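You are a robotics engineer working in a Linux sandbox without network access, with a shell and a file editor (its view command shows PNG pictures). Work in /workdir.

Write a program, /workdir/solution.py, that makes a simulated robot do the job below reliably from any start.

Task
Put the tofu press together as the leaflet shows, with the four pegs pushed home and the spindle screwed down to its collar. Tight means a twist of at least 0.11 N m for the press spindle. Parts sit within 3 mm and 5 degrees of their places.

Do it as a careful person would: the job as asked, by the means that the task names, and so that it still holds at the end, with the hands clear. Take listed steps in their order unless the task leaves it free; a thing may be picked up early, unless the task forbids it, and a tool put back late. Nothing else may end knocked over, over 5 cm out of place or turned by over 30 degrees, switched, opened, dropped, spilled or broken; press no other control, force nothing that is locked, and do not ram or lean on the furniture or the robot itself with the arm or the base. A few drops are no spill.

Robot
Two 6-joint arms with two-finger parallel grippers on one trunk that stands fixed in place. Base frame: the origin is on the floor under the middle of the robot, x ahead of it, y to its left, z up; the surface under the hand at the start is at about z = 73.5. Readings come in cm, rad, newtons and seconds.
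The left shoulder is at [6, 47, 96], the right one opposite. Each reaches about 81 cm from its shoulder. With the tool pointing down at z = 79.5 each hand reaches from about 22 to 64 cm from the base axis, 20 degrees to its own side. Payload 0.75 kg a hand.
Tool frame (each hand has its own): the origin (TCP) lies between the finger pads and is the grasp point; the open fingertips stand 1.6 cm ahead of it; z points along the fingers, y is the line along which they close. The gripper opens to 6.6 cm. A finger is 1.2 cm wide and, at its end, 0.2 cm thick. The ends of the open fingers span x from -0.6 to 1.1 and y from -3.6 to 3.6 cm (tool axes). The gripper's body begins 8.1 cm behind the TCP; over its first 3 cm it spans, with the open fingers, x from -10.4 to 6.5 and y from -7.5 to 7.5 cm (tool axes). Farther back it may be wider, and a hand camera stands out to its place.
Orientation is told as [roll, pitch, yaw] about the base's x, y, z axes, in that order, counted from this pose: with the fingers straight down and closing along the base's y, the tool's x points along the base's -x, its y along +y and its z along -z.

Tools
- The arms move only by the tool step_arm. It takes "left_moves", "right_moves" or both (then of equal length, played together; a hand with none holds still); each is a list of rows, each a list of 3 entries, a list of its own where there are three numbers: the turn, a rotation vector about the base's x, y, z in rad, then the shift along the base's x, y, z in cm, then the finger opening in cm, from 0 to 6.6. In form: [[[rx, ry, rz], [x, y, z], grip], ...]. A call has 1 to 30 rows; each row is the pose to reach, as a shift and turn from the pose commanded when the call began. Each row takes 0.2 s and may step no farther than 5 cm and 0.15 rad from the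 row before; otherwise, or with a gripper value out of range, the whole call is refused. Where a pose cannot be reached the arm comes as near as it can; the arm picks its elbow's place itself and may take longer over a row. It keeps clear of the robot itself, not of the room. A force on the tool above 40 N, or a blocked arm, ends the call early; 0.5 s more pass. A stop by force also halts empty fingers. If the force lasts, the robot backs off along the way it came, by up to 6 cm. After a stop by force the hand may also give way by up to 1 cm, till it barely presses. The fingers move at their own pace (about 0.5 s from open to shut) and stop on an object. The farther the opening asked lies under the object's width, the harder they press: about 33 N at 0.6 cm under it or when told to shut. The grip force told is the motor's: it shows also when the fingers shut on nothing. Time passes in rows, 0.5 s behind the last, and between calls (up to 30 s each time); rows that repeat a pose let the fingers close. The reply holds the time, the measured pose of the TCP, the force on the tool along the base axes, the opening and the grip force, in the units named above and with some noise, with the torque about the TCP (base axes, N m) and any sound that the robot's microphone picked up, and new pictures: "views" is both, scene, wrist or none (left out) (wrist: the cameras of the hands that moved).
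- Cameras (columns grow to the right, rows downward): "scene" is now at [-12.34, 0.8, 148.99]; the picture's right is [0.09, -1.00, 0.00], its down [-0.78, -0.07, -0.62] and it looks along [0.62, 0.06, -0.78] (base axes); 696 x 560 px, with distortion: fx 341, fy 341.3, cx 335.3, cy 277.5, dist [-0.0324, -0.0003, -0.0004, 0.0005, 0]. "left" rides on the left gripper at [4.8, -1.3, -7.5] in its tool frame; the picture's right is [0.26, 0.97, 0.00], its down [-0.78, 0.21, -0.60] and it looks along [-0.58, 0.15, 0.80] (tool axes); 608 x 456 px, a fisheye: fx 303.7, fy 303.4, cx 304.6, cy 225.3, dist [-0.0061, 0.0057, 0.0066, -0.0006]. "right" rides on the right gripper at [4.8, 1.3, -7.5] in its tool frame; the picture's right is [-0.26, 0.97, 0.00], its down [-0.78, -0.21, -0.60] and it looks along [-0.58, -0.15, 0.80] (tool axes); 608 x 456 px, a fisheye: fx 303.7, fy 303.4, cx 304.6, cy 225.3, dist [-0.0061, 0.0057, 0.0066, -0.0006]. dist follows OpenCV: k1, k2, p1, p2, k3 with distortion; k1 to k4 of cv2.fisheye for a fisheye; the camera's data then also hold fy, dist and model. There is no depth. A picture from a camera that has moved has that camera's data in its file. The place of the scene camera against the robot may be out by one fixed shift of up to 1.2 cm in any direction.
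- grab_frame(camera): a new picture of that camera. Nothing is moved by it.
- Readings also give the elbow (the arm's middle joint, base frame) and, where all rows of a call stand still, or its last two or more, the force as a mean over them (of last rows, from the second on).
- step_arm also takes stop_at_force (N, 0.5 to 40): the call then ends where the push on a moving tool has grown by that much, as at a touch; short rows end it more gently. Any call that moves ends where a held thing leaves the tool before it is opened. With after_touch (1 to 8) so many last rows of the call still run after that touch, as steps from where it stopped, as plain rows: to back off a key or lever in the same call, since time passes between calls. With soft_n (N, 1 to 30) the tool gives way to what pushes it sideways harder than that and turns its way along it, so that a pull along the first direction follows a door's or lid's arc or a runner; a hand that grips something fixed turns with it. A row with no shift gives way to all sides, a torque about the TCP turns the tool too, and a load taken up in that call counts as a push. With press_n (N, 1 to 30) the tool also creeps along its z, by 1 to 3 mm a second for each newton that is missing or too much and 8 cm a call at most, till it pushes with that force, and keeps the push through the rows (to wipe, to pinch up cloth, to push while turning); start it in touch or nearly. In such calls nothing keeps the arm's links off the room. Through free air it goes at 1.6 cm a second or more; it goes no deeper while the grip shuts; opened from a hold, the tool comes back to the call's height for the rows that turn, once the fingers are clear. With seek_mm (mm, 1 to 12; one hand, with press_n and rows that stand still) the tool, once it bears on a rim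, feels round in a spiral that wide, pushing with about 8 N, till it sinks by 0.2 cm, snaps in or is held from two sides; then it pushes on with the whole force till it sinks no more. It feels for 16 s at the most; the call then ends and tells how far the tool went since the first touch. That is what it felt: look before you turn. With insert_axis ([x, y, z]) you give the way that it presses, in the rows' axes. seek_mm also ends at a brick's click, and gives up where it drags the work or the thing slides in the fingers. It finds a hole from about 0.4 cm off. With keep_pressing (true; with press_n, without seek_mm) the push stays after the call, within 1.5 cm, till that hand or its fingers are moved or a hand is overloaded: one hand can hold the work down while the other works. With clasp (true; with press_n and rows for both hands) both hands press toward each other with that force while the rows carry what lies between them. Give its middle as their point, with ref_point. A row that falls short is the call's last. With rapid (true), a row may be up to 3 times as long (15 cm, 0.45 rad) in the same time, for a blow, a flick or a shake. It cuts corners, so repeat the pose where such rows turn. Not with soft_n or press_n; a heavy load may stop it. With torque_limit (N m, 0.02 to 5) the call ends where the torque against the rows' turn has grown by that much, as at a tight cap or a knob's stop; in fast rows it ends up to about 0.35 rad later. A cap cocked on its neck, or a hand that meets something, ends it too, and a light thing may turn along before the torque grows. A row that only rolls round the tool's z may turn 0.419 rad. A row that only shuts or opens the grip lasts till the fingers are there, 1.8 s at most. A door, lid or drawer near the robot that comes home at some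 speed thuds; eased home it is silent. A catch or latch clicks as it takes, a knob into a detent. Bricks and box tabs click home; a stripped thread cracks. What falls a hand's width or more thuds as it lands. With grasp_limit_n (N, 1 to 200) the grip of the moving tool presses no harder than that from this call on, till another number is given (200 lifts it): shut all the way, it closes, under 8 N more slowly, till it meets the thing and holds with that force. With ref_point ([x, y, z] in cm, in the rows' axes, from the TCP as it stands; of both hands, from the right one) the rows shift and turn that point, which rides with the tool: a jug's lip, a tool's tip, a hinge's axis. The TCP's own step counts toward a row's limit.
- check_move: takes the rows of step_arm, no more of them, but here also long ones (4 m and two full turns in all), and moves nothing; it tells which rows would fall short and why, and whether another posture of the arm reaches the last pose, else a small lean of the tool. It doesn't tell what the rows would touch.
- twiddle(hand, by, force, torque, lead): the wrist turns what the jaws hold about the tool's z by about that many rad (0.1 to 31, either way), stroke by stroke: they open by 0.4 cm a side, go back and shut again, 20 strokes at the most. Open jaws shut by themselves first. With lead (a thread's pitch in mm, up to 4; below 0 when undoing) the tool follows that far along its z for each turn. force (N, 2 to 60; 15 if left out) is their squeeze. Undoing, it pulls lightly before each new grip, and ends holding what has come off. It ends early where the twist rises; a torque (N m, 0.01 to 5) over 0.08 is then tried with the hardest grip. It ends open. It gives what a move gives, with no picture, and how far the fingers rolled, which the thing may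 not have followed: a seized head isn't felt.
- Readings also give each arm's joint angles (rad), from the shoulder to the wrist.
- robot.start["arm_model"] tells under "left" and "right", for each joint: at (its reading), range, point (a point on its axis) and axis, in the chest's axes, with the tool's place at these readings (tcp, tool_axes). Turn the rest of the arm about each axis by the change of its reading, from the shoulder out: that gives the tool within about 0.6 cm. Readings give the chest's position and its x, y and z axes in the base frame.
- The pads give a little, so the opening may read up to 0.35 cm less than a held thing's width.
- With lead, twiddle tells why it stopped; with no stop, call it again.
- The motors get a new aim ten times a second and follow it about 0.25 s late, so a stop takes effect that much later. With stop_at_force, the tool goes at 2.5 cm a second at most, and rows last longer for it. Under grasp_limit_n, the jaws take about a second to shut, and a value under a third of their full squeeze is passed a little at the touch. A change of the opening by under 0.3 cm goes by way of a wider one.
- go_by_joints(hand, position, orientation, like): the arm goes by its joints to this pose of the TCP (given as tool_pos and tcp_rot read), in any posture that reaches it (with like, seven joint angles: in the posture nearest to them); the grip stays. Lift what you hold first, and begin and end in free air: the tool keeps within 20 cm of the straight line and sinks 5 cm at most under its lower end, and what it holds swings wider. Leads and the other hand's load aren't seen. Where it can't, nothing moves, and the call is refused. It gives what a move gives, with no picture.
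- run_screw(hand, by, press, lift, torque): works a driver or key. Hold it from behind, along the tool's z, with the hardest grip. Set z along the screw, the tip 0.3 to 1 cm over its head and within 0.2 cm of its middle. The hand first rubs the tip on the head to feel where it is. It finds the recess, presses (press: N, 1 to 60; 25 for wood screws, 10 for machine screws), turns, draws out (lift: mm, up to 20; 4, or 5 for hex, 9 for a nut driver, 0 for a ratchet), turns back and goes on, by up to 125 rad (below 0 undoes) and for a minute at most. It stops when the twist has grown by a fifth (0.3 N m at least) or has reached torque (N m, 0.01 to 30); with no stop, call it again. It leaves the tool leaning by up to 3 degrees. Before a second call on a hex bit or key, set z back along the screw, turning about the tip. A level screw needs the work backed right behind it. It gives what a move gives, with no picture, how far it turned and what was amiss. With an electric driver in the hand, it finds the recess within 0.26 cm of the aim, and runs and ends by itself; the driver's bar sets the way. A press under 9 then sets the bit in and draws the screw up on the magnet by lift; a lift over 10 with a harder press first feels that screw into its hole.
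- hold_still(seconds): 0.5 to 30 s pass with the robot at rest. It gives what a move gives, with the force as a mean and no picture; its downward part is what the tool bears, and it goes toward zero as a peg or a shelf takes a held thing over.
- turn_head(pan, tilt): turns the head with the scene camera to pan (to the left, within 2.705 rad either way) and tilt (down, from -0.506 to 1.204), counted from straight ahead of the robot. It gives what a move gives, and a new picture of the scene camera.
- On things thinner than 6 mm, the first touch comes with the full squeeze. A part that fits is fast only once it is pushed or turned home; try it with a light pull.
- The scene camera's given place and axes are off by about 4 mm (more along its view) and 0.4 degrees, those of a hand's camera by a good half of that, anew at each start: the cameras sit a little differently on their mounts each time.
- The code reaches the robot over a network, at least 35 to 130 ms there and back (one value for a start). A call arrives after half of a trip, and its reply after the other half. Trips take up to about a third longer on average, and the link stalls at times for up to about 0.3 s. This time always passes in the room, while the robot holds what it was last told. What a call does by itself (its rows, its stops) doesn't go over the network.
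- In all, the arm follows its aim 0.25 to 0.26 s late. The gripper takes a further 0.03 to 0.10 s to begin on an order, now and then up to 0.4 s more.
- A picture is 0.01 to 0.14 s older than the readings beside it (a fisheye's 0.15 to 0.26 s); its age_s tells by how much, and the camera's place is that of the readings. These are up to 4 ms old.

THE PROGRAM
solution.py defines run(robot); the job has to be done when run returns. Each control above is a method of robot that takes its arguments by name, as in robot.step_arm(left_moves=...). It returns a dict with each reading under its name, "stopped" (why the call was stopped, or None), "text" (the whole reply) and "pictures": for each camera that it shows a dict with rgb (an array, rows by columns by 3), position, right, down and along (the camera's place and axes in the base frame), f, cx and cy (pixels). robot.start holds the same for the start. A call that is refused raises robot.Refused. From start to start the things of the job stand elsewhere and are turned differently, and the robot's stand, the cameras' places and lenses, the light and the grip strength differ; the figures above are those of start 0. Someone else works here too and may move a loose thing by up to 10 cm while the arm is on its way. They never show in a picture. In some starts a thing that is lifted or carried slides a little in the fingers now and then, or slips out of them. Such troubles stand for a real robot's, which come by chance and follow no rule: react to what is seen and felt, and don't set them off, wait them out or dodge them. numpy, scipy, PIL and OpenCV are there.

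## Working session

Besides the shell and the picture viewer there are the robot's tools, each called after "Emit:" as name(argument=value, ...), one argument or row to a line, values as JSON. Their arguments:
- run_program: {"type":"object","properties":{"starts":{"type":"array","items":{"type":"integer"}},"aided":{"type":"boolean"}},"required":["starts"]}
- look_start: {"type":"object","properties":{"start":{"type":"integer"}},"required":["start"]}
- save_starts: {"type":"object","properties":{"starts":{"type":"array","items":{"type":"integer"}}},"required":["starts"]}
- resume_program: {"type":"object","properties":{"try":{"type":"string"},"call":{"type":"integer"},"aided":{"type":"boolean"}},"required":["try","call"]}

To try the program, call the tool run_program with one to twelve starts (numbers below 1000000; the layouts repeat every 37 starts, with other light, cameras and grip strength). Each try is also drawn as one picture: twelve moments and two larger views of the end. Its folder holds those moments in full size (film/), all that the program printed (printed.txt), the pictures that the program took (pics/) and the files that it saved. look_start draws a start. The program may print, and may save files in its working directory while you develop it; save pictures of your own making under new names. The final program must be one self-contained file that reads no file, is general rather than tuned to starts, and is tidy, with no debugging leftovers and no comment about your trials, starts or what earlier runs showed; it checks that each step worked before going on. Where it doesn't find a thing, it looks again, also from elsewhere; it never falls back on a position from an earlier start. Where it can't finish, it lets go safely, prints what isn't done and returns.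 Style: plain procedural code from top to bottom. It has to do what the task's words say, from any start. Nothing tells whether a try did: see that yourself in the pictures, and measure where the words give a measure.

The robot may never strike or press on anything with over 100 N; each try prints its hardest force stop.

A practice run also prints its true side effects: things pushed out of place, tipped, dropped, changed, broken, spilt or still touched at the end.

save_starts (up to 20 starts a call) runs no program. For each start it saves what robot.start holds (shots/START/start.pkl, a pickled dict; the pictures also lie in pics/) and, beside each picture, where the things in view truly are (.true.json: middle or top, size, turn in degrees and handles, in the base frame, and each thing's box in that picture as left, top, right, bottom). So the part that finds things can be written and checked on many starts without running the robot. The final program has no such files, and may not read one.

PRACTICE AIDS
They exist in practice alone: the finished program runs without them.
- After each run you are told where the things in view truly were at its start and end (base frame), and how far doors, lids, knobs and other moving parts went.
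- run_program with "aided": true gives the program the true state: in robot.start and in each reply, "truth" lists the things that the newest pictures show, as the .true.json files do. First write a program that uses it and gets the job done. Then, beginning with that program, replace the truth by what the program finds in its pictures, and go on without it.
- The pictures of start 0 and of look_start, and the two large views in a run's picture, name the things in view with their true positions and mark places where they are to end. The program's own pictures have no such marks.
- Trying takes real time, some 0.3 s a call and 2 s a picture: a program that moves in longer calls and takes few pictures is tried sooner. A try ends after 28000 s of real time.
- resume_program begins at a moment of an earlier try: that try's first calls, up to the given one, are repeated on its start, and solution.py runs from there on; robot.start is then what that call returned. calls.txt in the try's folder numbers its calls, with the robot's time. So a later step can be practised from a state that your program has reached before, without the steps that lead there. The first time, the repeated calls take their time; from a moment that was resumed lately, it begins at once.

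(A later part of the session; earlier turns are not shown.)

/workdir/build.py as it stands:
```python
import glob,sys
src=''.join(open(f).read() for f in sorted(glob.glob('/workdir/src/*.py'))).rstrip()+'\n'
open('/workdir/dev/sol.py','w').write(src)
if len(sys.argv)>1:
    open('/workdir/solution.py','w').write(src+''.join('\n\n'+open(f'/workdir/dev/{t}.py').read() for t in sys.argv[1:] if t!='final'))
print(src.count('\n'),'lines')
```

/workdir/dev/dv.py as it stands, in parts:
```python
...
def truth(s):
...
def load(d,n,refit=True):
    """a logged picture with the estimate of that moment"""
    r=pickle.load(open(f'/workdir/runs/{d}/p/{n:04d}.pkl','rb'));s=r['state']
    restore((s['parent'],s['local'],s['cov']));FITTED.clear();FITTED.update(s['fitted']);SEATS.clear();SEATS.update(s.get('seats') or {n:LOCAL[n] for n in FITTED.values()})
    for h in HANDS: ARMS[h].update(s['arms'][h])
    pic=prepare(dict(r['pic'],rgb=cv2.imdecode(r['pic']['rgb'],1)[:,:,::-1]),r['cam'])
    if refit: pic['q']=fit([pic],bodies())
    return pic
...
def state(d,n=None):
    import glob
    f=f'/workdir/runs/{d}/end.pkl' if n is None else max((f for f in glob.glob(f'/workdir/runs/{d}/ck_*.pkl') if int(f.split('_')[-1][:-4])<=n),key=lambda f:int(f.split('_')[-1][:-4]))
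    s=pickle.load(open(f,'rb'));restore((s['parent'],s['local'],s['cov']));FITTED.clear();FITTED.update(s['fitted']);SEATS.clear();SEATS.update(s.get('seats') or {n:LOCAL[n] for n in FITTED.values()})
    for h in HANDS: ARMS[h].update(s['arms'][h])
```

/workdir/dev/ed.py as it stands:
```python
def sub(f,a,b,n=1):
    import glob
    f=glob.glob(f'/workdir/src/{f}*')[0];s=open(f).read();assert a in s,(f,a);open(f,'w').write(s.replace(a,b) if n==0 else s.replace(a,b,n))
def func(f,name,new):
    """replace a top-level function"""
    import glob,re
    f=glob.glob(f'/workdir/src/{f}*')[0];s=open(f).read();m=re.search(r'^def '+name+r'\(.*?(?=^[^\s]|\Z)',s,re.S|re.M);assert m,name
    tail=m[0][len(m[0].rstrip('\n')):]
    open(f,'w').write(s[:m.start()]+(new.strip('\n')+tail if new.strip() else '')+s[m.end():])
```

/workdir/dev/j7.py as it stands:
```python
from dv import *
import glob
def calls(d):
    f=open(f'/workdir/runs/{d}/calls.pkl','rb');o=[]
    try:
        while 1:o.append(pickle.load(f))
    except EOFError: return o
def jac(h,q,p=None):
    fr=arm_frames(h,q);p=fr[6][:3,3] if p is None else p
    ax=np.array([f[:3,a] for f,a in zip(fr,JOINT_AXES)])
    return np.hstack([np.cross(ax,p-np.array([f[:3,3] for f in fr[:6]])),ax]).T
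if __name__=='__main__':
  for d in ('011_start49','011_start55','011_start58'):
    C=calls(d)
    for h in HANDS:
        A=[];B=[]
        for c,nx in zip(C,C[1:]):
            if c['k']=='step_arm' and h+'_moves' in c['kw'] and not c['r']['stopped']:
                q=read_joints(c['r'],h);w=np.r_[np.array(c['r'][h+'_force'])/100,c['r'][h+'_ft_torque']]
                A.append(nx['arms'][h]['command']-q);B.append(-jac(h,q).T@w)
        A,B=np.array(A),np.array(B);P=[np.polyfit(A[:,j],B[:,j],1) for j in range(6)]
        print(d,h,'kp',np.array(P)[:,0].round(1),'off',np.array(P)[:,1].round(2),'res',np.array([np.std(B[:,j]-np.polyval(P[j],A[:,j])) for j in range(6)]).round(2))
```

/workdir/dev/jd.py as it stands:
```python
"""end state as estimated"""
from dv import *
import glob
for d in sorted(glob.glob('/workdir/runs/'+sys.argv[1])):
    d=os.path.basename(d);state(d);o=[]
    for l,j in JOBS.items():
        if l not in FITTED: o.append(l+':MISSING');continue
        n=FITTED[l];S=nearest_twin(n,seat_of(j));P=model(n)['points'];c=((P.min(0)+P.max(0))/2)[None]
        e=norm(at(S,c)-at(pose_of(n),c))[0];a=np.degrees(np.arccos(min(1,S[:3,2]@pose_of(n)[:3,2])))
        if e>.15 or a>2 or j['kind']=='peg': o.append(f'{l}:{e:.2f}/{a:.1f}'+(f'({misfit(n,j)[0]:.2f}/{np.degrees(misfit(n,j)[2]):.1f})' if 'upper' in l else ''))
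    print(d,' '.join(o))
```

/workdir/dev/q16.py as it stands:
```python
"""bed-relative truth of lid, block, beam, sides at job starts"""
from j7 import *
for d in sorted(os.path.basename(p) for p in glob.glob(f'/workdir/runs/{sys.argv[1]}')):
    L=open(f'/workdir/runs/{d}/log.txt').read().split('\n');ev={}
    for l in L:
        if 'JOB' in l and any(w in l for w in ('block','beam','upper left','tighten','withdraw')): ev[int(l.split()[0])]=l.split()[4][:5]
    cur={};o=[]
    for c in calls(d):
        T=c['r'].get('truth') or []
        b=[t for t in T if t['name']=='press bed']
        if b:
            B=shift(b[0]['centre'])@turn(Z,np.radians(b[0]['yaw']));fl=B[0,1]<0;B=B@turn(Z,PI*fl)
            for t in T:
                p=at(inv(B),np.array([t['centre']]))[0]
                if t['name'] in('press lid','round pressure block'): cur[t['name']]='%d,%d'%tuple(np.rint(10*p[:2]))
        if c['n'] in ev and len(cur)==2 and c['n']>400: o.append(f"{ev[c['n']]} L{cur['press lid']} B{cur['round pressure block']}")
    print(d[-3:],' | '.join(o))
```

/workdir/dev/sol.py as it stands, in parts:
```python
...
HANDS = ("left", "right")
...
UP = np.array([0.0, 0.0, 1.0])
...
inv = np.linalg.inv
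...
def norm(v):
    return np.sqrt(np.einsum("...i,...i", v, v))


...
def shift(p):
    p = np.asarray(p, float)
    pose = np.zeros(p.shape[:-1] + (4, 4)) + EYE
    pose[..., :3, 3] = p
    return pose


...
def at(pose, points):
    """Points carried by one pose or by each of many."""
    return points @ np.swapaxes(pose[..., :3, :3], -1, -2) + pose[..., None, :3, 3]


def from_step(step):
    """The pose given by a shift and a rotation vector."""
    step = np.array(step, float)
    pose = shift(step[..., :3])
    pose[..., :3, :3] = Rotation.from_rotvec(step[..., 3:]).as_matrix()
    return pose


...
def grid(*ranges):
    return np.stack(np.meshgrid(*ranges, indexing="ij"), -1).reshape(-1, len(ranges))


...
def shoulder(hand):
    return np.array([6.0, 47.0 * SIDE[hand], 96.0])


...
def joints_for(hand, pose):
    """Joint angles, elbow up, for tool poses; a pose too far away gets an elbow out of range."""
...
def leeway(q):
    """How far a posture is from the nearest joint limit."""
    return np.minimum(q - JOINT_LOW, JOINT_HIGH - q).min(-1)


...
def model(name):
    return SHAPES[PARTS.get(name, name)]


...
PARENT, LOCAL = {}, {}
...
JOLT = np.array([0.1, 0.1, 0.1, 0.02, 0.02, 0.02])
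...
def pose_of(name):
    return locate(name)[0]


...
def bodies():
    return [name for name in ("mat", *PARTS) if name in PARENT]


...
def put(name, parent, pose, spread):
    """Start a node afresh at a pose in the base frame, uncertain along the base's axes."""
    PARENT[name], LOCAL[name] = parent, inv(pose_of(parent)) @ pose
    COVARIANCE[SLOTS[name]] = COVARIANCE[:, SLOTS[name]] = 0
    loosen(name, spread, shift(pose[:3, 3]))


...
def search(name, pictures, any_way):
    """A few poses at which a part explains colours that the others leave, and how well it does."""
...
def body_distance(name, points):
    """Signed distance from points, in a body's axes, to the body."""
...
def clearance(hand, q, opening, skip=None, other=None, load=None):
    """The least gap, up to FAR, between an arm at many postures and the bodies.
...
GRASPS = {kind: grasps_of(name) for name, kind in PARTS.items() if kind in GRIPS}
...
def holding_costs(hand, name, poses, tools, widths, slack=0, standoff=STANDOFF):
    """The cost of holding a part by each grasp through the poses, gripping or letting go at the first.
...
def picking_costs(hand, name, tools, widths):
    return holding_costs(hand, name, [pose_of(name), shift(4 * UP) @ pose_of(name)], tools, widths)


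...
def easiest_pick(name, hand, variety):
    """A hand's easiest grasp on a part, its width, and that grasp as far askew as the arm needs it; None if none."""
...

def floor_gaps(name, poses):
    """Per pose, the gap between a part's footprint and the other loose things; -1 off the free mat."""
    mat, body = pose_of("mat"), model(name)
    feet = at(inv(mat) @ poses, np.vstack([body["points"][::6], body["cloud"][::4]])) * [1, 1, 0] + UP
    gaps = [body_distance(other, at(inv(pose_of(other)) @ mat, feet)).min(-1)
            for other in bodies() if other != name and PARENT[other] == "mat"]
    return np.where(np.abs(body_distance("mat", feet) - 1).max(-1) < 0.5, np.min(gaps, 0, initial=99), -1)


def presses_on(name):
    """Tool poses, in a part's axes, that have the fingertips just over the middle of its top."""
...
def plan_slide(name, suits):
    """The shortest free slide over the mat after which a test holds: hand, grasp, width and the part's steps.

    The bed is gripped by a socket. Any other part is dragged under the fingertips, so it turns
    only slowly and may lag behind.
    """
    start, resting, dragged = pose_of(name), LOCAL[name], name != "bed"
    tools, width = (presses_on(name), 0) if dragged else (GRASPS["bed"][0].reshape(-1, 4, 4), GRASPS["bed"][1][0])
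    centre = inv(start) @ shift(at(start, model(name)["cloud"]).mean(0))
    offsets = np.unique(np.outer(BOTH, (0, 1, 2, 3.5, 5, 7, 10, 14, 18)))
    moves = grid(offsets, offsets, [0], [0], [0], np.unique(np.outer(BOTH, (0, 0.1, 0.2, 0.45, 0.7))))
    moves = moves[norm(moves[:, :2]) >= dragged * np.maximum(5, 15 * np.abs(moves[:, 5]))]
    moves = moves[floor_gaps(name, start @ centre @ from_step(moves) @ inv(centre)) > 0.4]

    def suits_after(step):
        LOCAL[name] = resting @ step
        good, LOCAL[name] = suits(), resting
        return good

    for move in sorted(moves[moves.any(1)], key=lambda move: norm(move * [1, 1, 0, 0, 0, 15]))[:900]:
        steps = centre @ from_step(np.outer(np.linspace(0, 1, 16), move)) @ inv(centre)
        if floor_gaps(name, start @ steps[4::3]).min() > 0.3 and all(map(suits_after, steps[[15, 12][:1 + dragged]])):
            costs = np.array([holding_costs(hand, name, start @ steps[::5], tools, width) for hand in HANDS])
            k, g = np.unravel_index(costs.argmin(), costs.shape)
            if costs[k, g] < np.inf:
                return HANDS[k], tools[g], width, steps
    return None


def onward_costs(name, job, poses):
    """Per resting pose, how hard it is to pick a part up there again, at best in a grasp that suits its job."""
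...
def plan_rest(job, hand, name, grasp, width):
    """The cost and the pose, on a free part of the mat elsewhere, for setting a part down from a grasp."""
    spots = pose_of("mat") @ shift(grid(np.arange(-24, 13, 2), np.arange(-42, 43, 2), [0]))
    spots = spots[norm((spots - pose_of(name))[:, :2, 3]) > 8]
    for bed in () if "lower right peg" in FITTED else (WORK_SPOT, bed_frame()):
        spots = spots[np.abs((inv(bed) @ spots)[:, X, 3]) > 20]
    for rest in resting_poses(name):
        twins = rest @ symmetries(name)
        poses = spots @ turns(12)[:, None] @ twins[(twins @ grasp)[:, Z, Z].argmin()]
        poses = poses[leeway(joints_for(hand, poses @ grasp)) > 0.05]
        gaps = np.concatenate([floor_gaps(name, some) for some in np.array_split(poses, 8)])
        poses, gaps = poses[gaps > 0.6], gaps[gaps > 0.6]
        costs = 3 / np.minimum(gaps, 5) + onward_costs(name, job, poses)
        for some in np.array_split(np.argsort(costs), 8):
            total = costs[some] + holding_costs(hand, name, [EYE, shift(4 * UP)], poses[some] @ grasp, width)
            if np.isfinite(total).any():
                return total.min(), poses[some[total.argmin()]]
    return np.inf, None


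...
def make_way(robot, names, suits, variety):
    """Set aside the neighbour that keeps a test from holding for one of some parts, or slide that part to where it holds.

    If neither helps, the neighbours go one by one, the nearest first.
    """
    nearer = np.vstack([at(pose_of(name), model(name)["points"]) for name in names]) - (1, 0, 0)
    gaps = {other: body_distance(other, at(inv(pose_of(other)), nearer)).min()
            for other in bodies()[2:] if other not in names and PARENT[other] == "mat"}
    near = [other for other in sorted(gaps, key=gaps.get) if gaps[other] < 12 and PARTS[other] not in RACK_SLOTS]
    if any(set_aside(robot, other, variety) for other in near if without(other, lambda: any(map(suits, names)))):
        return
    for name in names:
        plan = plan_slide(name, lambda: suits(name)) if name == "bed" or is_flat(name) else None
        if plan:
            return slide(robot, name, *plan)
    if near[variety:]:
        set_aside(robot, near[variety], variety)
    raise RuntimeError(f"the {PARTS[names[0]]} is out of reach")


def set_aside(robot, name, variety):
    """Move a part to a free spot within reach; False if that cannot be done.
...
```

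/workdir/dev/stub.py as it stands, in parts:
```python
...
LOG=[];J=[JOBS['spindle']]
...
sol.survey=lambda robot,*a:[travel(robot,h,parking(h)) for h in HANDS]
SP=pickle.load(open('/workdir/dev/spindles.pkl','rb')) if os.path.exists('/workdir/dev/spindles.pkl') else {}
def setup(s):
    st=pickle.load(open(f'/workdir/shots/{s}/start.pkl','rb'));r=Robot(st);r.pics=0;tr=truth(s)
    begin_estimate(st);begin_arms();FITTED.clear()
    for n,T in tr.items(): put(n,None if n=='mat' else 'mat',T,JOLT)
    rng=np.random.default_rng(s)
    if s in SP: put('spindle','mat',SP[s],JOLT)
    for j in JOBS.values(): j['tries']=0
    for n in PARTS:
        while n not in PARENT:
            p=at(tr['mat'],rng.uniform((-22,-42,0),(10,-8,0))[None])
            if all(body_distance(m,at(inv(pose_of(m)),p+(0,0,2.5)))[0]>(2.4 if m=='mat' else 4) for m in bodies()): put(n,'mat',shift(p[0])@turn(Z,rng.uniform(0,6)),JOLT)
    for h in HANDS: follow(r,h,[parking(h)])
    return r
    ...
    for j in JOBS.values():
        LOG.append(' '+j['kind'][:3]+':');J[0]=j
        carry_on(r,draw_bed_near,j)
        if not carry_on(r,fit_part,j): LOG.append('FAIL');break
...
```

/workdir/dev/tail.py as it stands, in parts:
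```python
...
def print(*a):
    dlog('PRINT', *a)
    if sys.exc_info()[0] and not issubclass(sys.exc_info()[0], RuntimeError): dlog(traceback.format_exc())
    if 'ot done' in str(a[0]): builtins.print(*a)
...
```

```bash
cd /workdir/dev; cat > t9.py <<'E'
from dv import *
state('017_start226',573)
name='slat 1'
start, resting, dragged = pose_of(name), LOCAL[name], True
tools=presses_on(name)
centre = inv(start) @ shift(at(start, model(name)["cloud"]).mean(0))
move=np.array([0,-14,0,0,0,.45]);steps = centre @ from_step(np.outer(np.linspace(0, 1, 16), move)) @ inv(centre)
poses=start@steps[::5]
backs = [poses[0] @ tools @ shift((0, 0, -distance)) for distance in (2.5,5)]
reach = np.array([pose @ tools for pose in poses] + backs)
q=joints_for('right',reach)
for g in np.where(leeway(q[0])>0.04)[0]:
    T=reach[0,g];print(np.degrees(np.arccos(-T[2,2])).round(),np.degrees(np.arctan2(T[1,2],T[0,2])).round(),g%2,leeway(q[:,g]),clearance('right',q[:,g],.6,name),q[0,g],q[3,g])
E
time python t9.py 573 | tail -32
```

```text
52.0 -0.0 0 [ 0.074 -0.037 -0.056  0.152  0.174  0.161] [1.879 1.844 1.665 0.095 0.982 0.156] [ 0.401  1.146  0.842 -0.837  0.425  1.048] [ 0.02   1.028  1.091  1.117  0.372 -1.366]
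52.0 -0.0 1 [ 0.082 -0.061 -0.074  0.143  0.161  0.152] [-2.018 -0.276  0.433 -4.161 -1.765 -0.207] [ 0.405  1.138  0.884 -0.898  0.406 -2.025] [0.016 1.025 1.122 1.185 0.363 1.7  ]
60.0 -0.0 0 [ 0.091 -0.062 -0.025  0.171  0.152  0.174] [-0.105  0.492  0.725 -0.997 -0.281 -0.524] [ 0.414  1.129  0.975 -1.499  0.358  1.709] [ 0.005  1.03   1.191  1.775  0.391 -2.024]
60.0 -0.0 1 [ 0.089 -0.044 -0.006  0.179  0.158  0.183] [-2.347 -2.038 -2.04  -4.123 -2.301 -1.249] [ 0.417  1.131  0.998 -1.566  0.359 -1.359] [0.002 1.035 1.208 1.827 0.399 1.059]
43.0 10.0 0 [0.044 0.123 0.137 0.099 0.171 0.21 ] [ 1.921  2.152  2.149  0.073  0.347 -0.193] [ 0.346  1.176  0.7   -0.23   0.534  0.325] [-0.001  1.121  0.813  0.686  0.682 -1.053]
43.0 10.0 1 [ 0.069 -0.019  0.152  0.112  0.155  0.178] [-3.127  1.455  0.285 -3.611 -2.658 -0.65 ] [ 0.347  1.151  0.771 -0.252  0.49  -2.791] [-0.008  1.108  0.861  0.718  0.659  2.045]
43.0 20.0 0 [ 0.054  0.097  0.079 -0.009  0.179  0.179] [ 1.553  1.78   1.937 -1.446 -0.024 -0.199] [ 0.303  1.166  0.721  0.065  0.506 -0.091] [-0.033  1.229  0.592  0.703  0.895 -1.164]
43.0 30.0 1 [ 0.055  0.058 -0.007 -0.223  0.175  0.224] [-0.069  1.866 -3.601 -3.571  0.663  1.889] [0.258 1.165 0.743 0.362 0.53  2.63 ] [-0.067  1.432  0.197  0.692  1.173  1.936]
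52.0 30.0 0 [ 0.1    0.095  0.031 -0.176  0.065  0.047] [ 1.503  1.526  0.442 -3.154  0.626  0.232] [ 0.25   1.12   0.897  0.731  0.322 -0.878] [-0.09   1.396  0.328  0.888  1.081 -1.366]
52.0 30.0 1 [ 0.08   0.1    0.036 -0.15   0.049  0.035] [ 0.446  0.446 -4.389 -6.05  -0.21   0.823] [0.248 1.112 0.938 0.807 0.3   2.184] [-0.098  1.37   0.403  0.911  1.056  1.726]
52.0 40.0 0 [ 0.046 -0.001 -0.205 -0.237  0.161  0.25 ] [ 0.774  1.268  0.426 -3.23   0.136  1.479] [ 0.204  1.174  0.784  0.867  0.509 -1.123] [-0.109  1.457  0.197  0.893  1.274 -1.439]
52.0 40.0 1 [ 0.055  0.008 -0.162 -0.248  0.166  0.24 ] [ 0.241  0.024 -6.044 -5.824 -0.59   0.824] [0.199 1.165 0.827 0.919 0.491 1.958] [-0.117  1.468  0.197  0.897  1.273  1.689]
60.0 40.0 0 [ 0.066  0.015 -0.132 -0.278  0.168  0.252] [-0.073 -0.27  -0.975 -4.184 -1.509 -0.51 ] [ 0.188  1.154  0.921  1.406  0.444 -1.661] [-0.137  1.498  0.197  1.063  1.262 -1.538]
60.0 40.0 1 [ 0.064  0.012 -0.133 -0.29   0.164  0.251] [-2.03  -2.028 -5.356 -6.466 -1.73  -1.174] [0.184 1.156 0.944 1.459 0.444 1.421] [-0.144  1.51   0.197  1.066  1.261  1.589]
real	0m0.834s
user	0m0.793s
sys	0m0.036s
```

```bash
cd /workdir/dev; ls ../runs | tr '\n' ' '; echo; for r in $(ls ../runs | grep -E 'start(4|41|78)$'); do echo == $r; grep -E 'SLID|PRINT|END' ../runs/$r/log.txt | cut -c1-200; done; grep -h SLID ../runs/*/log.txt | grep -v bed | cut -c1-200
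```

```text
003_start0 004_start0 005_start1 005_start2 005_start5 005_start6 006_start0 006_start2 006_start3 006_start5 007_start0 007_start10 007_start2 007_start7 008_start2 009_start40 009_start43 009_start44 009_start47 009_start77 009_start81 009_start82 009_start84 010_start117 010_start154 010_start43 010_start6 010_start80 011_start41 011_start42 011_start49 011_start53 011_start55 011_start56 011_start58 011_start60 011_start63 011_start66 012_start0 012_start1 012_start11 012_start13 012_start14 012_start15 012_start17 012_start2 012_start20 012_start22 012_start9 013_start103 013_start37 013_start38 013_start59 013_start73 013_start78 014_start0 014_start2 014_start7 014_start9 015_start39 015_start45 015_start61 015_start62 015_start64 015_start65 016_start100 016_start110 016_start74 016_start79 016_start92 016_start93 016_start95 016_start96 017_start100 017_start223 017_start225 017_start226 017_start228 017_start232 017_start233 017_start234 017_start235 017_start236 017_start238 017_start245 
== 011_start41
  74  147.2 SLID bed left [ 0.99 10.    0.   -0.    0.    0.  ] [51.26  4.16 74.67] 96.0
 155  255.3 PRINT right upright: the upright is out of reach
 157  258.1 PRINT right upright: the upright is out of reach
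 158  259.3 PRINT right upright: the upright is out of reach
 159  260.5 PRINT right upright: the upright is out of reach
 159  260.5 PRINT right upright: the upright is out of reach
 159  260.5 PRINT right upright: the upright is out of reach
 159  260.5 PRINT right upright: the upright is out of reach
 159  260.5 PRINT right upright: the upright is out of reach
 161  271.2 PRINT Not done: right upright, lower left peg, lower right peg, left slat, right slat, far long side, near long side, left short side, right short side, lid, block, beam, upper left peg, u
 161  271.2 END 1 wall 735 cpu 47
== 013_start78
  77  148.4 SLID bed left [ 1.01 10.   -0.02 -0.    0.   -0.  ] [50.05  4.17 74.68] 93.0
 533  752.9 SLID slat 1 right [-5.87 -3.87 -0.   -0.    0.    0.45] [ 75.44 -30.6   74.5 ] 87.0
1396 1920.0 PRINT The press is put together.
1396 1920.0 END 16 wall 3597 cpu 231
 505  639.2 SLID slat 2 right [-3.36 -0.98 -0.01 -0.   -0.    0.1 ] [ 63.05 -12.98  75.19] 76.0
 466  604.7 SLID slat 2 right [ 3.49  0.37  0.01  0.   -0.   -0.1 ] [ 67.07 -35.41  74.72] 169.0
1240 2296.9 SLID peg 2 right [ 6.47 -8.96 14.03  0.17  0.1  -0.02] [32.08  7.59 75.4 ] 4.0
  76  147.8 SLID slat 2 right [-3.08  6.6  -0.    0.   -0.   -0.1 ] [ 66.75 -18.8   74.83] 165.0
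 533  752.9 SLID slat 1 right [-5.87 -3.87 -0.   -0.    0.    0.45] [ 75.44 -30.6   74.5 ] 87.0
  88  164.0 SLID slat 2 right [-4.61 -3.99 -0.    0.   -0.   -0.1 ] [ 66.28 -38.13  74.71] -6.0
  83  154.5 SLID slat 2 right [-4.61 -3.98 -0.01 -0.    0.   -0.1 ] [ 65.97 -38.51  74.72] -15.0
  81  140.9 SLID slat 1 right [ 2.12 -6.74 -0.    0.    0.   -0.1 ] [ 65.89 -18.8   74.79] -14.0
  55   97.4 SLID slat 1 right [ -5.65 -12.88  -0.01  -0.    -0.     0.7 ] [ 67.28 -29.35  74.79] 62.0
```

```bash
cd /workdir/dev; cat > t9.py <<'E'
from dv import *
state('017_start226',573)
name='slat 1'
for n in sys.argv[1:]: del PARENT[n]
start, resting, dragged = pose_of(name), LOCAL[name], True
tools=presses_on(name)
centre = inv(start) @ shift(at(start, model(name)["cloud"]).mean(0))
moves = grid((-1,0,1,2,3.5), (-5,-7,-8.5,-10,-12,-14), [0], [0], [0], (0,.1,.2,.3,.45,.7))
moves = moves[norm(moves[:, :2]) >= dragged * np.maximum(5, 15 * np.abs(moves[:, 5]))];print(len(moves))
for move in sorted(moves[moves.any(1)], key=lambda move: norm(move * [1, 1, 0, 0, 0, 15])):
    steps = centre @ from_step(np.outer(np.linspace(0, 1, 16), move)) @ inv(centre)
    feet=at(inv(pose_of('mat'))@start@steps,model(name)['points'])*[1,1,0]+UP
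    c=[]
    for s in steps[[15,12]]:
        LOCAL[name]=resting@s;c.append(picking_costs('right', name, *GRASPS['slat'][:2]).min());LOCAL[name]=resting
    h=holding_costs('right', name, start @ steps[::5], tools, 0).min()
    if h<np.inf:
        LOCAL[name]=resting@steps[15];e=easiest_pick(name,'right',0);LOCAL[name]=resting
        print(move[[0,1,5]],'gap %.2f'%body_distance('mat',feet).min(),np.array(c),'%.2f'%h,e is not None)
E
time python t9.py spindle block | tail -70
```

```text
[ 1.  -8.5  0.2] gap 0.51 [1.423   inf] 0.85 True
[ 3.5 -8.5  0. ] gap 0.51 [inf inf] 2.02 False
[ 2.  -8.5  0.2] gap 0.51 [inf inf] 0.90 True
[ 3.5 -8.5  0.1] gap 0.51 [inf inf] 2.70 False
[ 0.  -8.5  0.3] gap 0.50 [1.285 1.037] 0.85 True
[-1.  -8.5  0.3] gap 0.06 [1.107 0.997] 0.85 True
[ 1.  -8.5  0.3] gap 0.51 [1.201 1.196] 0.90 True
[ 3.5 -8.5  0.2] gap 0.51 [inf inf] 2.93 False
[ 0.   -7.    0.45] gap 0.50 [0.733 0.999] 0.90 True
[-1.   -7.    0.45] gap 0.06 [0.766 1.07 ] 0.85 True
[  0. -10.   0.] gap 0.50 [inf inf] 0.85 True
[ -1. -10.   0.] gap 0.03 [inf inf] 1.03 True
[  1. -10.   0.] gap 0.51 [inf inf] 0.85 True
[  0.  -10.    0.1] gap 0.50 [inf inf] 0.86 True
[ -1.  -10.    0.1] gap 0.03 [inf inf] 0.86 True
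[  1.  -10.    0.1] gap 0.51 [inf inf] 0.86 True
[  2. -10.   0.] gap 0.51 [inf inf] 0.85 False
[  2.  -10.    0.1] gap 0.51 [inf inf] 0.90 True
[  0.  -10.    0.2] gap 0.50 [1.44  1.175] 0.87 True
[ -1.  -10.    0.2] gap 0.10 [1.614 1.177] 0.87 True
[  1.  -10.    0.2] gap 0.51 [inf inf] 0.87 True
[  3.5 -10.    0. ] gap 0.51 [inf inf] 2.21 False
[  2.  -10.    0.2] gap 0.51 [inf inf] 0.90 True
[  3.5 -10.    0.1] gap 0.51 [inf inf] 2.92 False
[ 0.   -8.5   0.45] gap 0.50 [0.87  0.882] 0.90 True
[-1.   -8.5   0.45] gap 0.11 [0.754 0.981] 0.85 True
[  0.  -10.    0.3] gap 0.50 [1.065 1.107] 0.88 True
[ -1.  -10.    0.3] gap 0.12 [0.821 1.233] 0.88 True
[  1.  -10.    0.3] gap 0.51 [1.015 1.168] 0.91 True
[  0. -12.   0.] gap 0.50 [inf inf] 0.89 True
[ -1. -12.   0.] gap 0.10 [inf inf] 1.04 True
[  1. -12.   0.] gap 0.51 [inf inf] 0.89 True
[  0.   -10.     0.45] gap 0.50 [0.799 0.943] 0.92 True
[  0.  -12.    0.1] gap 0.50 [1.216   inf] 0.89 True
[ -1.   -10.     0.45] gap 0.15 [0.731 0.875] 0.88 True
[ -1.  -12.    0.1] gap 0.13 [1.005   inf] 0.89 True
[  1.  -12.    0.1] gap 0.51 [inf inf] 0.89 True
[  2. -12.   0.] gap 0.51 [inf inf] 0.89 True
[  2.  -12.    0.1] gap 0.51 [inf inf] 0.89 True
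[  0.  -12.    0.2] gap 0.50 [0.773 2.368] 0.89 True
[ -1.  -12.    0.2] gap 0.17 [0.708 2.384] 0.89 True
[  1.  -12.    0.2] gap 0.51 [0.88  inf] 0.89 True
[  3.5 -12.    0. ] gap 0.51 [inf inf] 2.53 False
[  2.  -12.    0.2] gap 0.51 [1.222   inf] 0.93 True
[  0.  -12.    0.3] gap 0.50 [0.701 1.339] 0.89 True
[ -1.  -12.    0.3] gap 0.18 [0.653 1.18 ] 0.89 True
[  1.  -12.    0.3] gap 0.51 [0.86  1.226] 0.93 True
[  2.  -12.    0.3] gap 0.51 [0.974 1.611] 0.98 True
[  0.   -12.     0.45] gap 0.50 [0.845 0.952] 0.93 True
[ -1.   -12.     0.45] gap 0.20 [0.662 0.776] 0.93 True
[  0. -14.   0.] gap 0.50 [1.177   inf] 0.91 True
[ -1. -14.   0.] gap 0.17 [0.913   inf] 0.98 True
[  1. -14.   0.] gap 0.51 [inf inf] 0.91 True
[  0.  -14.    0.1] gap 0.50 [0.825   inf] 0.98 True
[ -1.  -14.    0.1] gap 0.17 [0.707   inf] 0.98 True
[  1.  -14.    0.1] gap 0.51 [1.038   inf] 0.93 True
[  2. -14.   0.] gap 0.51 [inf inf] 0.91 True
[  2.  -14.    0.1] gap 0.51 [inf inf] 0.93 True
[  0.  -14.    0.2] gap 0.50 [0.695 1.397] 0.97 True
[ -1.  -14.    0.2] gap 0.18 [0.665 1.113] 1.09 True
[  1.  -14.    0.2] gap 0.51 [0.78  1.498] 0.97 True
[  3.5 -14.    0. ] gap 0.51 [inf inf] 3.14 False
[  2.  -14.    0.2] gap 0.51 [0.965   inf] 0.97 True
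[  0.  -14.    0.3] gap 0.50 [0.661 0.821] 1.05 True
[ -1.  -14.    0.3] gap 0.24 [0.673 0.75 ] 1.05 True
[  1.  -14.    0.3] gap 0.51 [0.762 0.997] 1.05 True
[  2.  -14.    0.3] gap 0.51 [0.991 0.981] 1.05 True
[  0.   -14.     0.45] gap 0.50 [0.751 0.677] 2.23 True
[ -1.   -14.     0.45] gap 0.25 [0.624 0.711] 2.23 True
[  1.   -14.     0.45] gap 0.51 [0.876 0.764] 2.32 True
real	0m20.726s
user	0m19.103s
sys	0m1.585s
```

```bash
cd /workdir/dev; cp -r ../src ../old/src_017; cat ed.py; cat > e40.py <<'E'
from ed import *
func('50','floor_gaps','''def floor_gaps(name, poses):
    """Per pose, the gap between a part's footprint and the other loose things or a close fixture; -1 off the mat."""
    mat, body = pose_of("mat"), model(name)
    feet = at(inv(mat) @ poses, np.vstack([body["points"][::6], body["cloud"][::4]])) * [1, 1, 0] + UP
    ground = body_distance("mat", feet)
    gaps = [np.where(ground < 0.95, ground, 99).min(-1)]
    gaps += [body_distance(other, at(inv(pose_of(other)) @ mat, feet)).min(-1) for other in lying_besides([name])]
    return np.where(ground.max(-1) < 1.5, np.min(gaps, 0), -1)
''')
sub('50','''def floor_gaps(''','''def lying_besides(names):
    return [other for other in bodies() if other not in names and PARENT[other] == "mat"]


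def floor_gaps(''')
sub('50','(0, 0.1, 0.2, 0.45, 0.7)','(0, 0.1, 0.2, 0.3, 0.45, 0.7)')
sub('50','[1, 1, 0, 0, 0, 15]))[:900]:','[1, 1, 0, 0, 0, 15]))[:1200]:')
sub('50','steps[4::3]).min() > 0.3 and','steps[4::3]).min() > 0.2 and')
sub('50','''    """The cost and the pose, on a free part of the mat elsewhere, for setting a part down from a grasp."""
''','''    """The cost and the pose for setting a part down from a grasp, on a free spot away from parts that lie far out."""
    others = np.array([pose_of(other)[:3, 3] for other in lying_besides([name, "bed"])]).reshape(-1, 3)
    far_out = others[np.min([norm((others - shoulder(each))[:, :2]) for each in HANDS], 0) > 66]
''')
sub('50','''        costs = 3 / np.minimum(gaps, 5) + onward_costs(name, job, poses)
''','''        crowding = np.maximum(0, 6 - norm(poses[:, None, :3, 3] - far_out) / 4).sum(1)
        costs = 3 / np.minimum(gaps, 5) + crowding + onward_costs(name, job, poses)
''')
sub('70','''    gaps = {other: body_distance(other, at(inv(pose_of(other)), nearer)).min()
            for other in bodies()[2:] if other not in names and PARENT[other] == "mat"}
''','''    gaps = {other: body_distance(other, at(inv(pose_of(other)), nearer)).min() for other in lying_besides(["bed", *names])}
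''')
sub('70','''    if near[variety:]:
        set_aside(robot, near[variety], variety)
''','''    for other in near[::-1] if variety % 3 == 2 else near:
        if set_aside(robot, other, variety):
            break
''')
sub('70','gaps[other] < 12 and','gaps[other] < 12 + variety and')
sub('70',"If neither helps, the neighbours go one by one, the nearest first.","If neither helps, the neighbours go one by one, as a rule the nearest first.")
E
python e40.py; cd ..; python build.py; cd dev
python - <<'E'
s=open('stub.py').read()
s=s.replace("tr=truth(s)\n","tr=truth(s);B=shift([float(x) for x in os.environ.get('BIAS','0,0,0').split(',')]);tr={n:B@T for n,T in tr.items()}\n")
s=s.replace("put('spindle','mat',SP[s],JOLT)","put('spindle','mat',B@SP[s],JOLT)")
s=s.replace("        LOG.append(' '+j['kind'][:3]+':');J[0]=j\n","        if j['label']==os.environ.get('STOP'): break\n        LOG.append(' '+j['kind'][:3]+':');J[0]=j\n")
open('stub.py','w').write(s)
import pickle;print(sorted(pickle.load(open('spindles.pkl','rb'))))
E
(STOP='far long side' timeout 550 python stub.py 4 > o1.txt &  STOP='far long side' BIAS=1.2,0.2,0 timeout 550 python stub.py 4 > o2.txt; wait); cat o1.txt o2.txt
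```

```text
def sub(f,a,b,n=1):
    import glob
    f=glob.glob(f'/workdir/src/{f}*')[0];s=open(f).read();assert a in s,(f,a);open(f,'w').write(s.replace(a,b) if n==0 else s.replace(a,b,n))
def func(f,name,new):
    """replace a top-level function"""
    import glob,re
    f=glob.glob(f'/workdir/src/{f}*')[0];s=open(f).read();m=re.search(r'^def '+name+r'\(.*?(?=^[^\s]|\Z)',s,re.S|re.M);assert m,name
    tail=m[0][len(m[0].rstrip('\n')):]
    open(f,'w').write(s[:m.start()]+(new.strip('\n')+tail if new.strip() else '')+s[m.end():])
2396 lines
[0, 1, 2, 3, 4, 5, 6, 7, 8, 9, 10, 11, 12, 13, 14, 15, 16, 17, 18, 19, 20, 21, 22, 23, 25, 26, 27, 28, 29, 30, 31, 32, 33, 35, 36]
room: the bed is out of reach
slat 2: the slat is out of reach
slat 2: the slat is out of reach
slat 2: the slat is out of reach
4 cpu122 t471 p145 L9[down lid [42. 32.]][slide bed l [-10.   0.] -0.0](!1.1 e0.67)R80[down upright 2 [ 53. -39.]]R0[down slat 1 [ 42. -40.]]R20[down block [ 62. -40.]](!1.6 e0.72)R60[down spindle [ 54. -19.]] upr:R69>69!1.2 upr:R30>29 peg:R14L73>29 peg:R0L89>31 sla:R50>49 sla:[slide slat 2 r [ 0. -5.] 0.3]R40>39
rss MB 240.66
room: the bed is out of reach
slat 2: the slat is out of reach
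slat 2: the slat is out of reach
slat 2: the slat is out of reach
spindle: the spindle is out of reach
spindle: the spindle is out of reach
spindle: the spindle is out of reach
4 cpu118 t463 p153 L9[down lid [44. 33.]][slide bed l [-10.  -0.] 0.1](!2.0 e0.70)R80[down upright 2 [ 54. -39.]]R0[down slat 1 [ 44. -39.]]R19[down block [ 62. -39.]] upr:R20L73>79 upr:R30>30 peg:R0L51>30 peg:R0L88>35 sla:R50>49 sla:[slide slat 2 r [-1. -7.] 0.3](!1.7 e0.87)R40>39
rss MB 241.384
```

```bash
cd /workdir/dev; cat > t10.py <<'E'
from dv import *
import glob,re
o=[]
for f in sorted(glob.glob('/workdir/runs/01[2-7]*/log.txt')):
    s=int(f.split('start')[-1].split('/')[0]);l=next((l for l in open(f) if 'SURVEY' in l),None)
    if not l: continue
    m=eval(re.search(r"'mat': (\[[^\]]*\])",l)[1]);o.append(np.array(m[:3])-truth(s)['mat'][:3,3])
o=np.array(o);print(o[:,0].round(1),o.mean(0),o.std(0))
SP=pickle.load(open('spindles.pkl','rb'))
for s,T in SP.items():
    r=min(norm((T[:3,3]-shoulder(h))[:2]) for h in HANDS)
    if r>66: print(s,T[:3,3],T[2,2],r)
state('017_start226',102)
for n in ['upright 1','upright 2','slat 2','block']: del PARENT[n]
L=LOCAL['spindle']
for dx in (0,.3,.6,1,1.5,2,3):
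    LOCAL['spindle']=shift((dx,0,0))@L
    tools,w,p=GRASPS['spindle'];c=picking_costs('right','spindle',tools,w);s,g=np.unravel_index(c.argmin(),c.shape);T=pose_of('spindle')@tools[s,g]
    q=joints_for('right',pose_of('spindle')@tools);ok=leeway(q)>.04;cl=clearance('right',q[ok],5,'spindle')
    print(dx,c.min(),np.isfinite(c).sum(),np.degrees(np.arccos(-T[2,2])),joints_for('right',T),ok.sum(),(cl>0).sum(),easiest_pick('spindle','right',0) is not None)
E
python t10.py
```

```text
[ 0.   0.   0.   0.  -0.2  0.   0.2 -0.3  0.4  0.2  0.1 -0.1  0.1 -0.1  0.2  0.   0.9  0.  -0.5  0.5  0.2 -0.3  0.1 -0.1 -0.6 -0.7 -1.  -0.9  0.2  0.  -0.1 -0.3  0.3
  0.1  0.1 -0.7  0.   0.   0.8  0.3 -0.5  0.3  0.2  0.1 -0.3  0.1  0.4] [-0.018 -0.013  0.036] [0.374 0.264 0.076]
3 [65.834 -2.287 74.775] 0.9999916936853303 74.69542631779636
4 [ 72.383 -11.305  74.821] 0.9999756815856675 75.37092780689014
18 [66.518 -4.573 74.773] 0.9999955843157643 73.9081995650748
19 [ 70.294 -27.066  74.695] 0.999961343585821 67.31307063380362
26 [ 71.135 -12.292  74.787] 0.9999959082604477 73.80555368644251
20 [ 64.432 -13.197  74.783] 0.9999857342591689 67.50494660910529
27 [60.212 -5.908 74.698] 0.9999939991242158 68.02556952965185
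36 [ 68.83  -25.378  74.685] 0.9999899192136331 66.44677876453079
0 inf 0 179.86040635294816 [0.495 1.8   0.197 3.141 2.    2.747] 4 4 True
0.3 inf 0 179.86040635294816 [0.493 1.799 0.197 3.141 1.999 2.749] 0 0 True
0.6 inf 0 179.86040635294816 [0.491 1.797 0.197 3.141 1.997 2.751] 0 0 True
1 inf 0 179.86040635294816 [0.488 1.796 0.197 3.141 1.996 2.754] 0 0 False
1.5 inf 0 179.86040635294816 [0.485 1.794 0.197 3.141 1.993 2.757] 0 0 False
2 inf 0 179.86040635294816 [0.482 1.791 0.197 3.141 1.991 2.76 ] 0 0 False
3 inf 0 179.86040635294816 [0.476 1.787 0.197 3.141 1.987 2.766] 0 0 False
```

```bash
cd /workdir/dev; for r in ../runs/017*; do echo == $r; grep -E 'PRINT|Traceback|TEXT' $r/log.txt | grep -v 'put together' | grep -vi 'twist\|torque' | cut -c1-150 | head -14; done | grep -v 'slat is out of reach'; python jd.py '017*' | grep -v MISSING
```

```text
== ../runs/017_start100
 408  575.1 TEXT stopped in row 3 (right hand): the held thing left the tool; the commanded pose is now the measured one
 408  575.1 PRINT right slat: the slat has slipped out of the right hand
== ../runs/017_start223
== ../runs/017_start225
 176  219.4 TEXT left hand out of reach, approached as far as the arm can: row 2 (row 2: the arm would meet the other arm; short by 0.6 cm and 0.0 rad
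 180  222.3 TEXT left hand out of reach, approached as far as the arm can: row 1 (row 1: the arm would meet the other arm; short by 0.9 cm and 0.017 r
 185  226.4 TEXT left hand out of reach, approached as far as the arm can: row 1 (row 1: the arm would meet the other arm; short by 0.6 cm and 0.0 rad
 190  237.0 TEXT stopped in row 9 (left hand): the held thing left the tool; the commanded pose is now the measured one
 190  237.0 PRINT lower left peg: the left arm was stopped: stopped in row 9 (left hand): the held thing left the tool; the commanded pose is now the 
== ../runs/017_start226
  47   84.4 PRINT making room: the bed is out of reach
 575  894.4 PRINT Not done: right slat, far long side, near long side, left short side, right short side, lid, block, beam, upper left peg, upper righ
== ../runs/017_start228
 938 1086.1 PRINT upper left peg: the left arm cannot reach
1124 1324.6 PRINT upper left peg: it does not go in
== ../runs/017_start232
== ../runs/017_start233
== ../runs/017_start234
== ../runs/017_start235
== ../runs/017_start236
== ../runs/017_start238
== ../runs/017_start245
017_start100 lower left peg:0.13/0.7 lower right peg:0.08/1.1 lid:0.16/0.5 upper left peg:0.11/4.9(0.04/4.9) upper right peg:0.12/2.8(0.10/2.8)
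017_start223 lower left peg:0.04/0.9 lower right peg:0.31/4.7 lid:0.15/0.5 upper left peg:0.15/4.1(0.06/4.1) upper right peg:0.12/4.9(0.13/4.9)
017_start225 lower left peg:0.07/0.9 lower right peg:0.11/1.3 upper left peg:0.15/5.9(0.07/5.9) upper right peg:0.10/3.7(0.04/3.7)
017_start228 lower left peg:0.17/2.2 lower right peg:0.09/3.0 block:0.68/1.3 upper left peg:0.14/4.1(0.08/4.1) upper right peg:0.10/4.6(0.07/4.6)
017_start232 lower left peg:0.17/0.9 lower right peg:0.10/1.2 upper left peg:0.20/3.0(-0.00/3.0) upper right peg:0.13/3.7(0.09/3.7)
017_start233 lower left peg:0.12/1.3 lower right peg:0.13/2.2 upper left peg:0.08/5.2(0.03/5.2) upper right peg:0.28/2.9(-0.05/2.9)
017_start234 lower left peg:0.23/1.1 lower right peg:0.10/1.5 right short side:0.16/0.1 upper left peg:0.13/4.2(0.05/4.2) upper right peg:0.16/5.4(0.12/5.4)
017_start235 lower left peg:0.17/2.2 lower right peg:0.15/2.7 upper left peg:0.15/3.7(0.06/3.7) upper right peg:0.19/4.6(0.16/4.6)
017_start236 lower left peg:0.24/2.0 lower right peg:0.07/1.7 lid:0.16/0.4 upper left peg:0.11/4.3(0.04/4.3) upper right peg:0.16/3.7(0.14/3.7)
017_start238 lower left peg:0.05/1.5 lower right peg:0.12/4.1 lid:0.16/0.2 upper left peg:0.11/4.6(0.02/4.6) upper right peg:0.17/5.4(0.03/5.4)
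017_start245 lower left peg:0.22/4.2 lower right peg:0.19/0.5 upper left peg:0.11/4.5(0.08/4.5) upper right peg:0.16/3.6(0.10/3.6)
```

```bash
cd /workdir/dev; python sm.py 017_start228 017_start245 | cut -c1-700; python q15.py '017*' | tail -15; python q16.py '017*' | tail -15
```

```text
== 017_start228

25 t37 fit left upright: Gr79=6.42 .....1.5 .1.3 ....1.7 S3.30 ~r2.93 P2.53 P1.76 P0.27 P0.05 =0.03 
89 t112 fit right upright: Gr30=6.21 .....2.2 ....2.7 ....1.7 S3.23 P2.57 P1.84 P0.31 P0.08 =0.09 
152 t171 fit lower left peg: Gr0 Gl41=7.15 .....1.5 ....0.4 S4.24 P3.44 P2.66 P1.79 P0.78 P0.01 =0.03 
229 t267 fit lower right peg: Gr0 Gl66=6.93 ....1.7 ....1.4 S4.07 P2.99 P1.98 P1.17 P0.39 P0.03 =0.05 
302 t352 fit left slat: Gr40=3.19 .....1.4 ....2.3 ....0.5 S0.26 P0.05 =0.03 
355 t421 fit right slat: Gr29=3.42 .....2.5 ....1.0 S0.60 P0.07 =0.05 
401 t476 fit far long side: Gl28=3.80 .....1.7 ....1.7 ..0.8 S0.00 P0.01 =0.01 
450 t532 fit near long side: Gl10=2.86 .....1.2 ...0.6 S0.12 P0.00 =0.01 
494 t589 fit left short side: Gl39=8.18 .....2.3 ....2.5 ....0.2 S5.43 P4.64 P3.00 P1.26 P0.03 =0.02 
557 t653 fit right short side: Gl39=8.52 .....1.1 ..0.5 S5.62 P4.58 P2.77 P1.44 P0.19 =0.05 
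611 t711 fit lid: Gl20=7.07 ....0.5 S3.94 P3.03 P1.26 P0.02 C0.07 C0.07 C0.17 C0.18 =0.00 
671 t765 fit block: Gr30=3.15 .....3.4 ....2.2 ....0.5 S0.30 P0.06 C0.08 C0.12 =0.04 
732 t838 fit beam: Gl19=7.14 .....0.8 ....0.9 S4.07 P3.38 P1.68 P0.11 P0.10 =0.09 
790 t903 fit upper left peg: Gr0 Gl75=6.01 .....1.5 ....4.5 ..0.4 S3.80 ~r3.84 ..0.4 S3.61 ~r3.78 ....1.1 ...0.4 S3.55 ~r3.58 ...0.4 ....1.5 S3.66 ~r3.18 P2.61 P1.87  ! left arm cannot reach=4.87  Gr106 Gl39=6.45 .....0.4 ....1.3 ....1.2 S3.78 ~r3.78 .....1.6 ....2.6 ...0.8 S3.50 ~r3.02 .....3.1 ....0.6 S3.53 ~r3.33 ...0.8 ....5.0 ...2.4 S3.41 P3.46 ~r3.48  ! it does not go in=4.97  Gr83 Gl88=6.36 .....1.3 ....2.2 ..0.6 S3.29 P2.40 P1.63 P1.15 P-0.05 P-0.04 =0.05 
1234 t1498 fit upper right peg: Gr0 Gl51=6.10 ...0.1 S3.81 ~r3.14 P2.81 ~r2.05 P1.70 ~r1.00 P0.18 P0.01 
1307 t1595 fit spindle: Gr40=8.44 ...0.6 S4.73 P3.88 P2.24 P2.03 =2.03 
1354 t1650 tig spindle: Gl30T1.94  Gl30T1.87  Gl30T1.79  Gl30T1.71  Gl30T1.63  Gl30T1.53  Gl30T1.46  Gl30T1.35  Gl30T1.36  Gl30T1.23  Gl30T1.14  Gl30T1.04  Gl30T0.96  Gl30T0.88  Gl30T0.79  Gl30T0.69  Gl30T0.63  Gl30T0.54  Gl30T0.48  Gl30T0.38 
1572 t2002 tig spindle: Gl30T0.32  Gl30T0.21  Gl30T0.12  Gl30T!0.07  Gl30T!0.07 
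1658 t2160 wit withdrawing: !The press is put together. END 16 wall 4533 cpu 301
== 017_start245

25 t39 fet slat 1: SLIDslat
55 t97 fit left upright: Gr59 Gl81=6.25 .....1.1 ...1.4 S3.00 P1.84 P0.28 P0.02 =0.05 
122 t178 fit right upright: Gr30=6.21 ....0.7 ....0.9 S3.09 P2.11 P0.65 P0.03 =0.04 
172 t226 fit lower left peg: Gr0 Gl40=7.35 ...1.1 S4.07 P3.10 P2.10 P1.19 P0.24 P0.02 =0.05 
237 t302 fit lower right peg: Gr15 Gl66=7.03 ....1.1 S4.28 P3.74 P2.99 P2.26 P1.45 P0.69 P0.03 =0.04 
308 t389 fit left slat: Gl29=3.14 .....3.9 ....0.9 S0.40 P0.04 =0.04 
354 t446 fit right slat: Gr30 Gl69 Gr106=3.21 .....1.9 ....1.3 S0.30 P0.03 =0.03 
430 t581 fit far long side: Gl29=2.83 .....2.1 ....1.3 S0.02 P0.02 =0.02 
475 t640 fit near long side: Gl10=3.48 .....0.9 ...0.7 S0.10 P-0.01 =-0.01 
522 t705 fit left short side: Gl39=8.26 .....2.8 ....3.2 ....1.8 S5.42 P4.33 P2.49 P0.92 P0.04 =0.03 
587 t782 fit right short side: Gl49 Gr64=8.45 ....0.8 S5.38 P4.38 P2.77 P1.15 P0.06 =0.06 
652 t857 fit lid: Gl20=7.07 .....0.4 S3.81 P2.51 P0.65 P0.03 C0.06 C0.08 =0.02 
705 t912 fit block: Gr30=2.85 .....1.3 ....3.0 ....0.9 S0.58 P0.07 C0.08 =0.04 
762 t982 fit beam: Gl20=7.23 .....0.7 ..0.1 S4.13 P2.53 P0.79 P0.12 =0.10 
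814 t1041 fit upper left peg: Gr0 Gl91=5.82 .....1.1 ...0.6 S3.81 ~r3.83 .....1.0 ....0.6 S3.78 ~r3.08 P2.10 P1.19 P0.39 P0.20 =0.31 
932 t1191 fit upper right peg: Gr0 Gl41=6.48 ..0.8 S3.19 P2.20 P1.32 P0.45 P0.05 =0.12 
993 t1264 fit spindle: Gr39=7.33 .....0.4 S4.48 P3.32 P2.03 =2.02 
1035 t1317 tig spindle: Gl29T1.95  Gl30T1.88  Gl30T1.75  Gl30T1.67  Gl29T1.60  Gl30T1.52  Gl30T1.45  Gl30T1.36  Gl30T1.28  Gl30T1.21  Gl30T1.13  Gl30T1.04  Gl30T0.95  Gl29T0.88  Gl30T0.76  Gl29T0.70  Gl30T0.61  Gl30T0.51  Gl30T0.44 
1229 t1648 tig spindle: Gl30T0.35  Gl30T0.28  Gl29T0.18  Gl30T0.09  Gl30T0.02  Gl30T!-0.01  Gl30T!-0.03 
1330 t1820 wit withdrawing: !The press is put together. END 16 wall 3575 cpu 232
1161 poke l  Ll:0.20 Lr:0.10 Ul:0.10 Ur:0.10 beam:-0.00 byaw:0.00  est 0.17 0.04 0.16 0.03
1183 poke l  Ll:0.20 Lr:0.10 Ul:0.00 Ur:0.10 beam:-0.00 byaw:0.00  est 0.20 0.05 0.06 0.07
1206 withdr  Ll:0.00 Lr:0.10 Ul:0.00 Ur:0.10 beam:-0.00 byaw:0.00  est 0.05 0.05 0.02 0.03
== 017_start245
919 poke l  Ll:0.10 Lr:0.01 Ul:0.31 beam:-0.00 byaw:0.00  est 0.04 0.06
1035 tighte  Ll:0.10 Lr:0.01 Ul:0.10 Ur:0.12 beam:-0.10 byaw:0.00  est 0.09 0.03 0.15 0.14
1163 secure  Ll:0.21 Lr:0.10 Ul:0.41 Ur:0.21 beam:0.01 byaw:0.00  est 0.09 0.05 0.13 0.24
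1167 poke r  Ll:0.21 Lr:0.10 Ul:0.41 Ur:0.21 beam:0.01 byaw:0.00  est 0.14 0.06 0.04 0.26
1184 poke l  Ll:0.21 Lr:0.10 Ul:0.41 Ur:0.01 beam:0.01 byaw:0.00  est 0.20 0.10 -0.03 0.07
1205 poke l  Ll:0.21 Lr:0.10 Ul:0.01 Ur:0.01 beam:0.01 byaw:0.00  est 0.22 0.13 0.01 0.06
1229 tighte  Ll:-0.00 Lr:0.10 Ul:0.01 Ur:0.01 beam:0.01 byaw:0.00  est 0.04 0.10 0.04 0.05
1286 secure  Ll:0.10 Lr:0.10 Ul:0.41 Ur:0.21 beam:-0.00 byaw:0.00  est 0.04 0.10 0.08 0.24
1291 poke r  Ll:0.10 Lr:0.10 Ul:0.41 Ur:0.21 beam:-0.00 byaw:0.00  est 0.07 0.11 0.10 0.25
1308 poke l  Ll:0.10 Lr:0.10 Ul:0.41 Ur:0.10 beam:-0.00 byaw:0.00  est 0.09 0.12 0.16 0.11
1330 withdr  Ll:0.10 Lr:0.10 Ul:0.10 Ur:0.10 beam:-0.00 byaw:0.00  est 0.15 0.11 0.09 0.11
100 block L0,1 B302,150 | beam L0,2 B1,1 | upper L0,2 B1,1 | spind L0,2 B1,1 | spind L0,2 B1,1 | withd L-1,1 B0,0
223 block L0,1 B399,-72 | beam L0,1 B0,1 | upper L0,1 B0,1 | spind L0,1 B0,1 | spind L0,1 B0,1 | withd L0,1 B0,1
225 block L0,-1 B189,154 | beam L-1,0 B0,0 | upper L-1,0 B0,0 | spind L-1,0 B0,0 | spind L-1,0 B0,0 | withd L-1,0 B0,0
226 withd L-285,-55 B230,110
228 block L0,1 B329,133 | beam L0,-1 B-1,-1 | upper L0,-1 B-1,-1 | spind L0,-1 B0,0 | spind L0,-1 B0,0 | withd L0,-1 B0,0
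232 block L1,0 B289,-60 | beam L0,1 B0,2 | upper L0,1 B0,2 | spind L0,1 B0,2 | spind L0,1 B0,2 | withd L0,0 B1,1
233 block L1,1 B421,61 | beam L0,1 B0,1 | upper L0,1 B0,1 | spind L0,2 B0,1 | spind L0,1 B0,0 | withd L0,1 B0,0
234 block L0,1 B407,-1 | beam L1,1 B0,1 | upper L1,1 B0,1 | spind L1,1 B0,1 | spind L1,1 B0,1 | withd L1,1 B0,1
235 block L1,1 B420,23 | beam L0,0 B-1,0 | upper L0,0 B-1,0 | spind L0,0 B-1,0 | spind L0,0 B0,1 | withd L0,0 B0,1
236 block L0,1 B395,-107 | beam L0,2 B0,1 | upper L0,2 B0,1 | spind L0,2 B0,1 | spind L0,2 B0,1 | withd L0,2 B0,1
238 block L0,1 B417,171 | beam L-1,1 B-1,0 | upper L-1,1 B-1,0 | spind L-1,1 B-1,0 | spind L-1,1 B-1,0 | withd L-1,1 B-1,0
245 block L0,0 B365,78 | beam L0,1 B0,1 | upper L0,1 B0,1 | spind L0,1 B0,1 | spind L0,1 B0,1 | withd L0,1 B0,1
```

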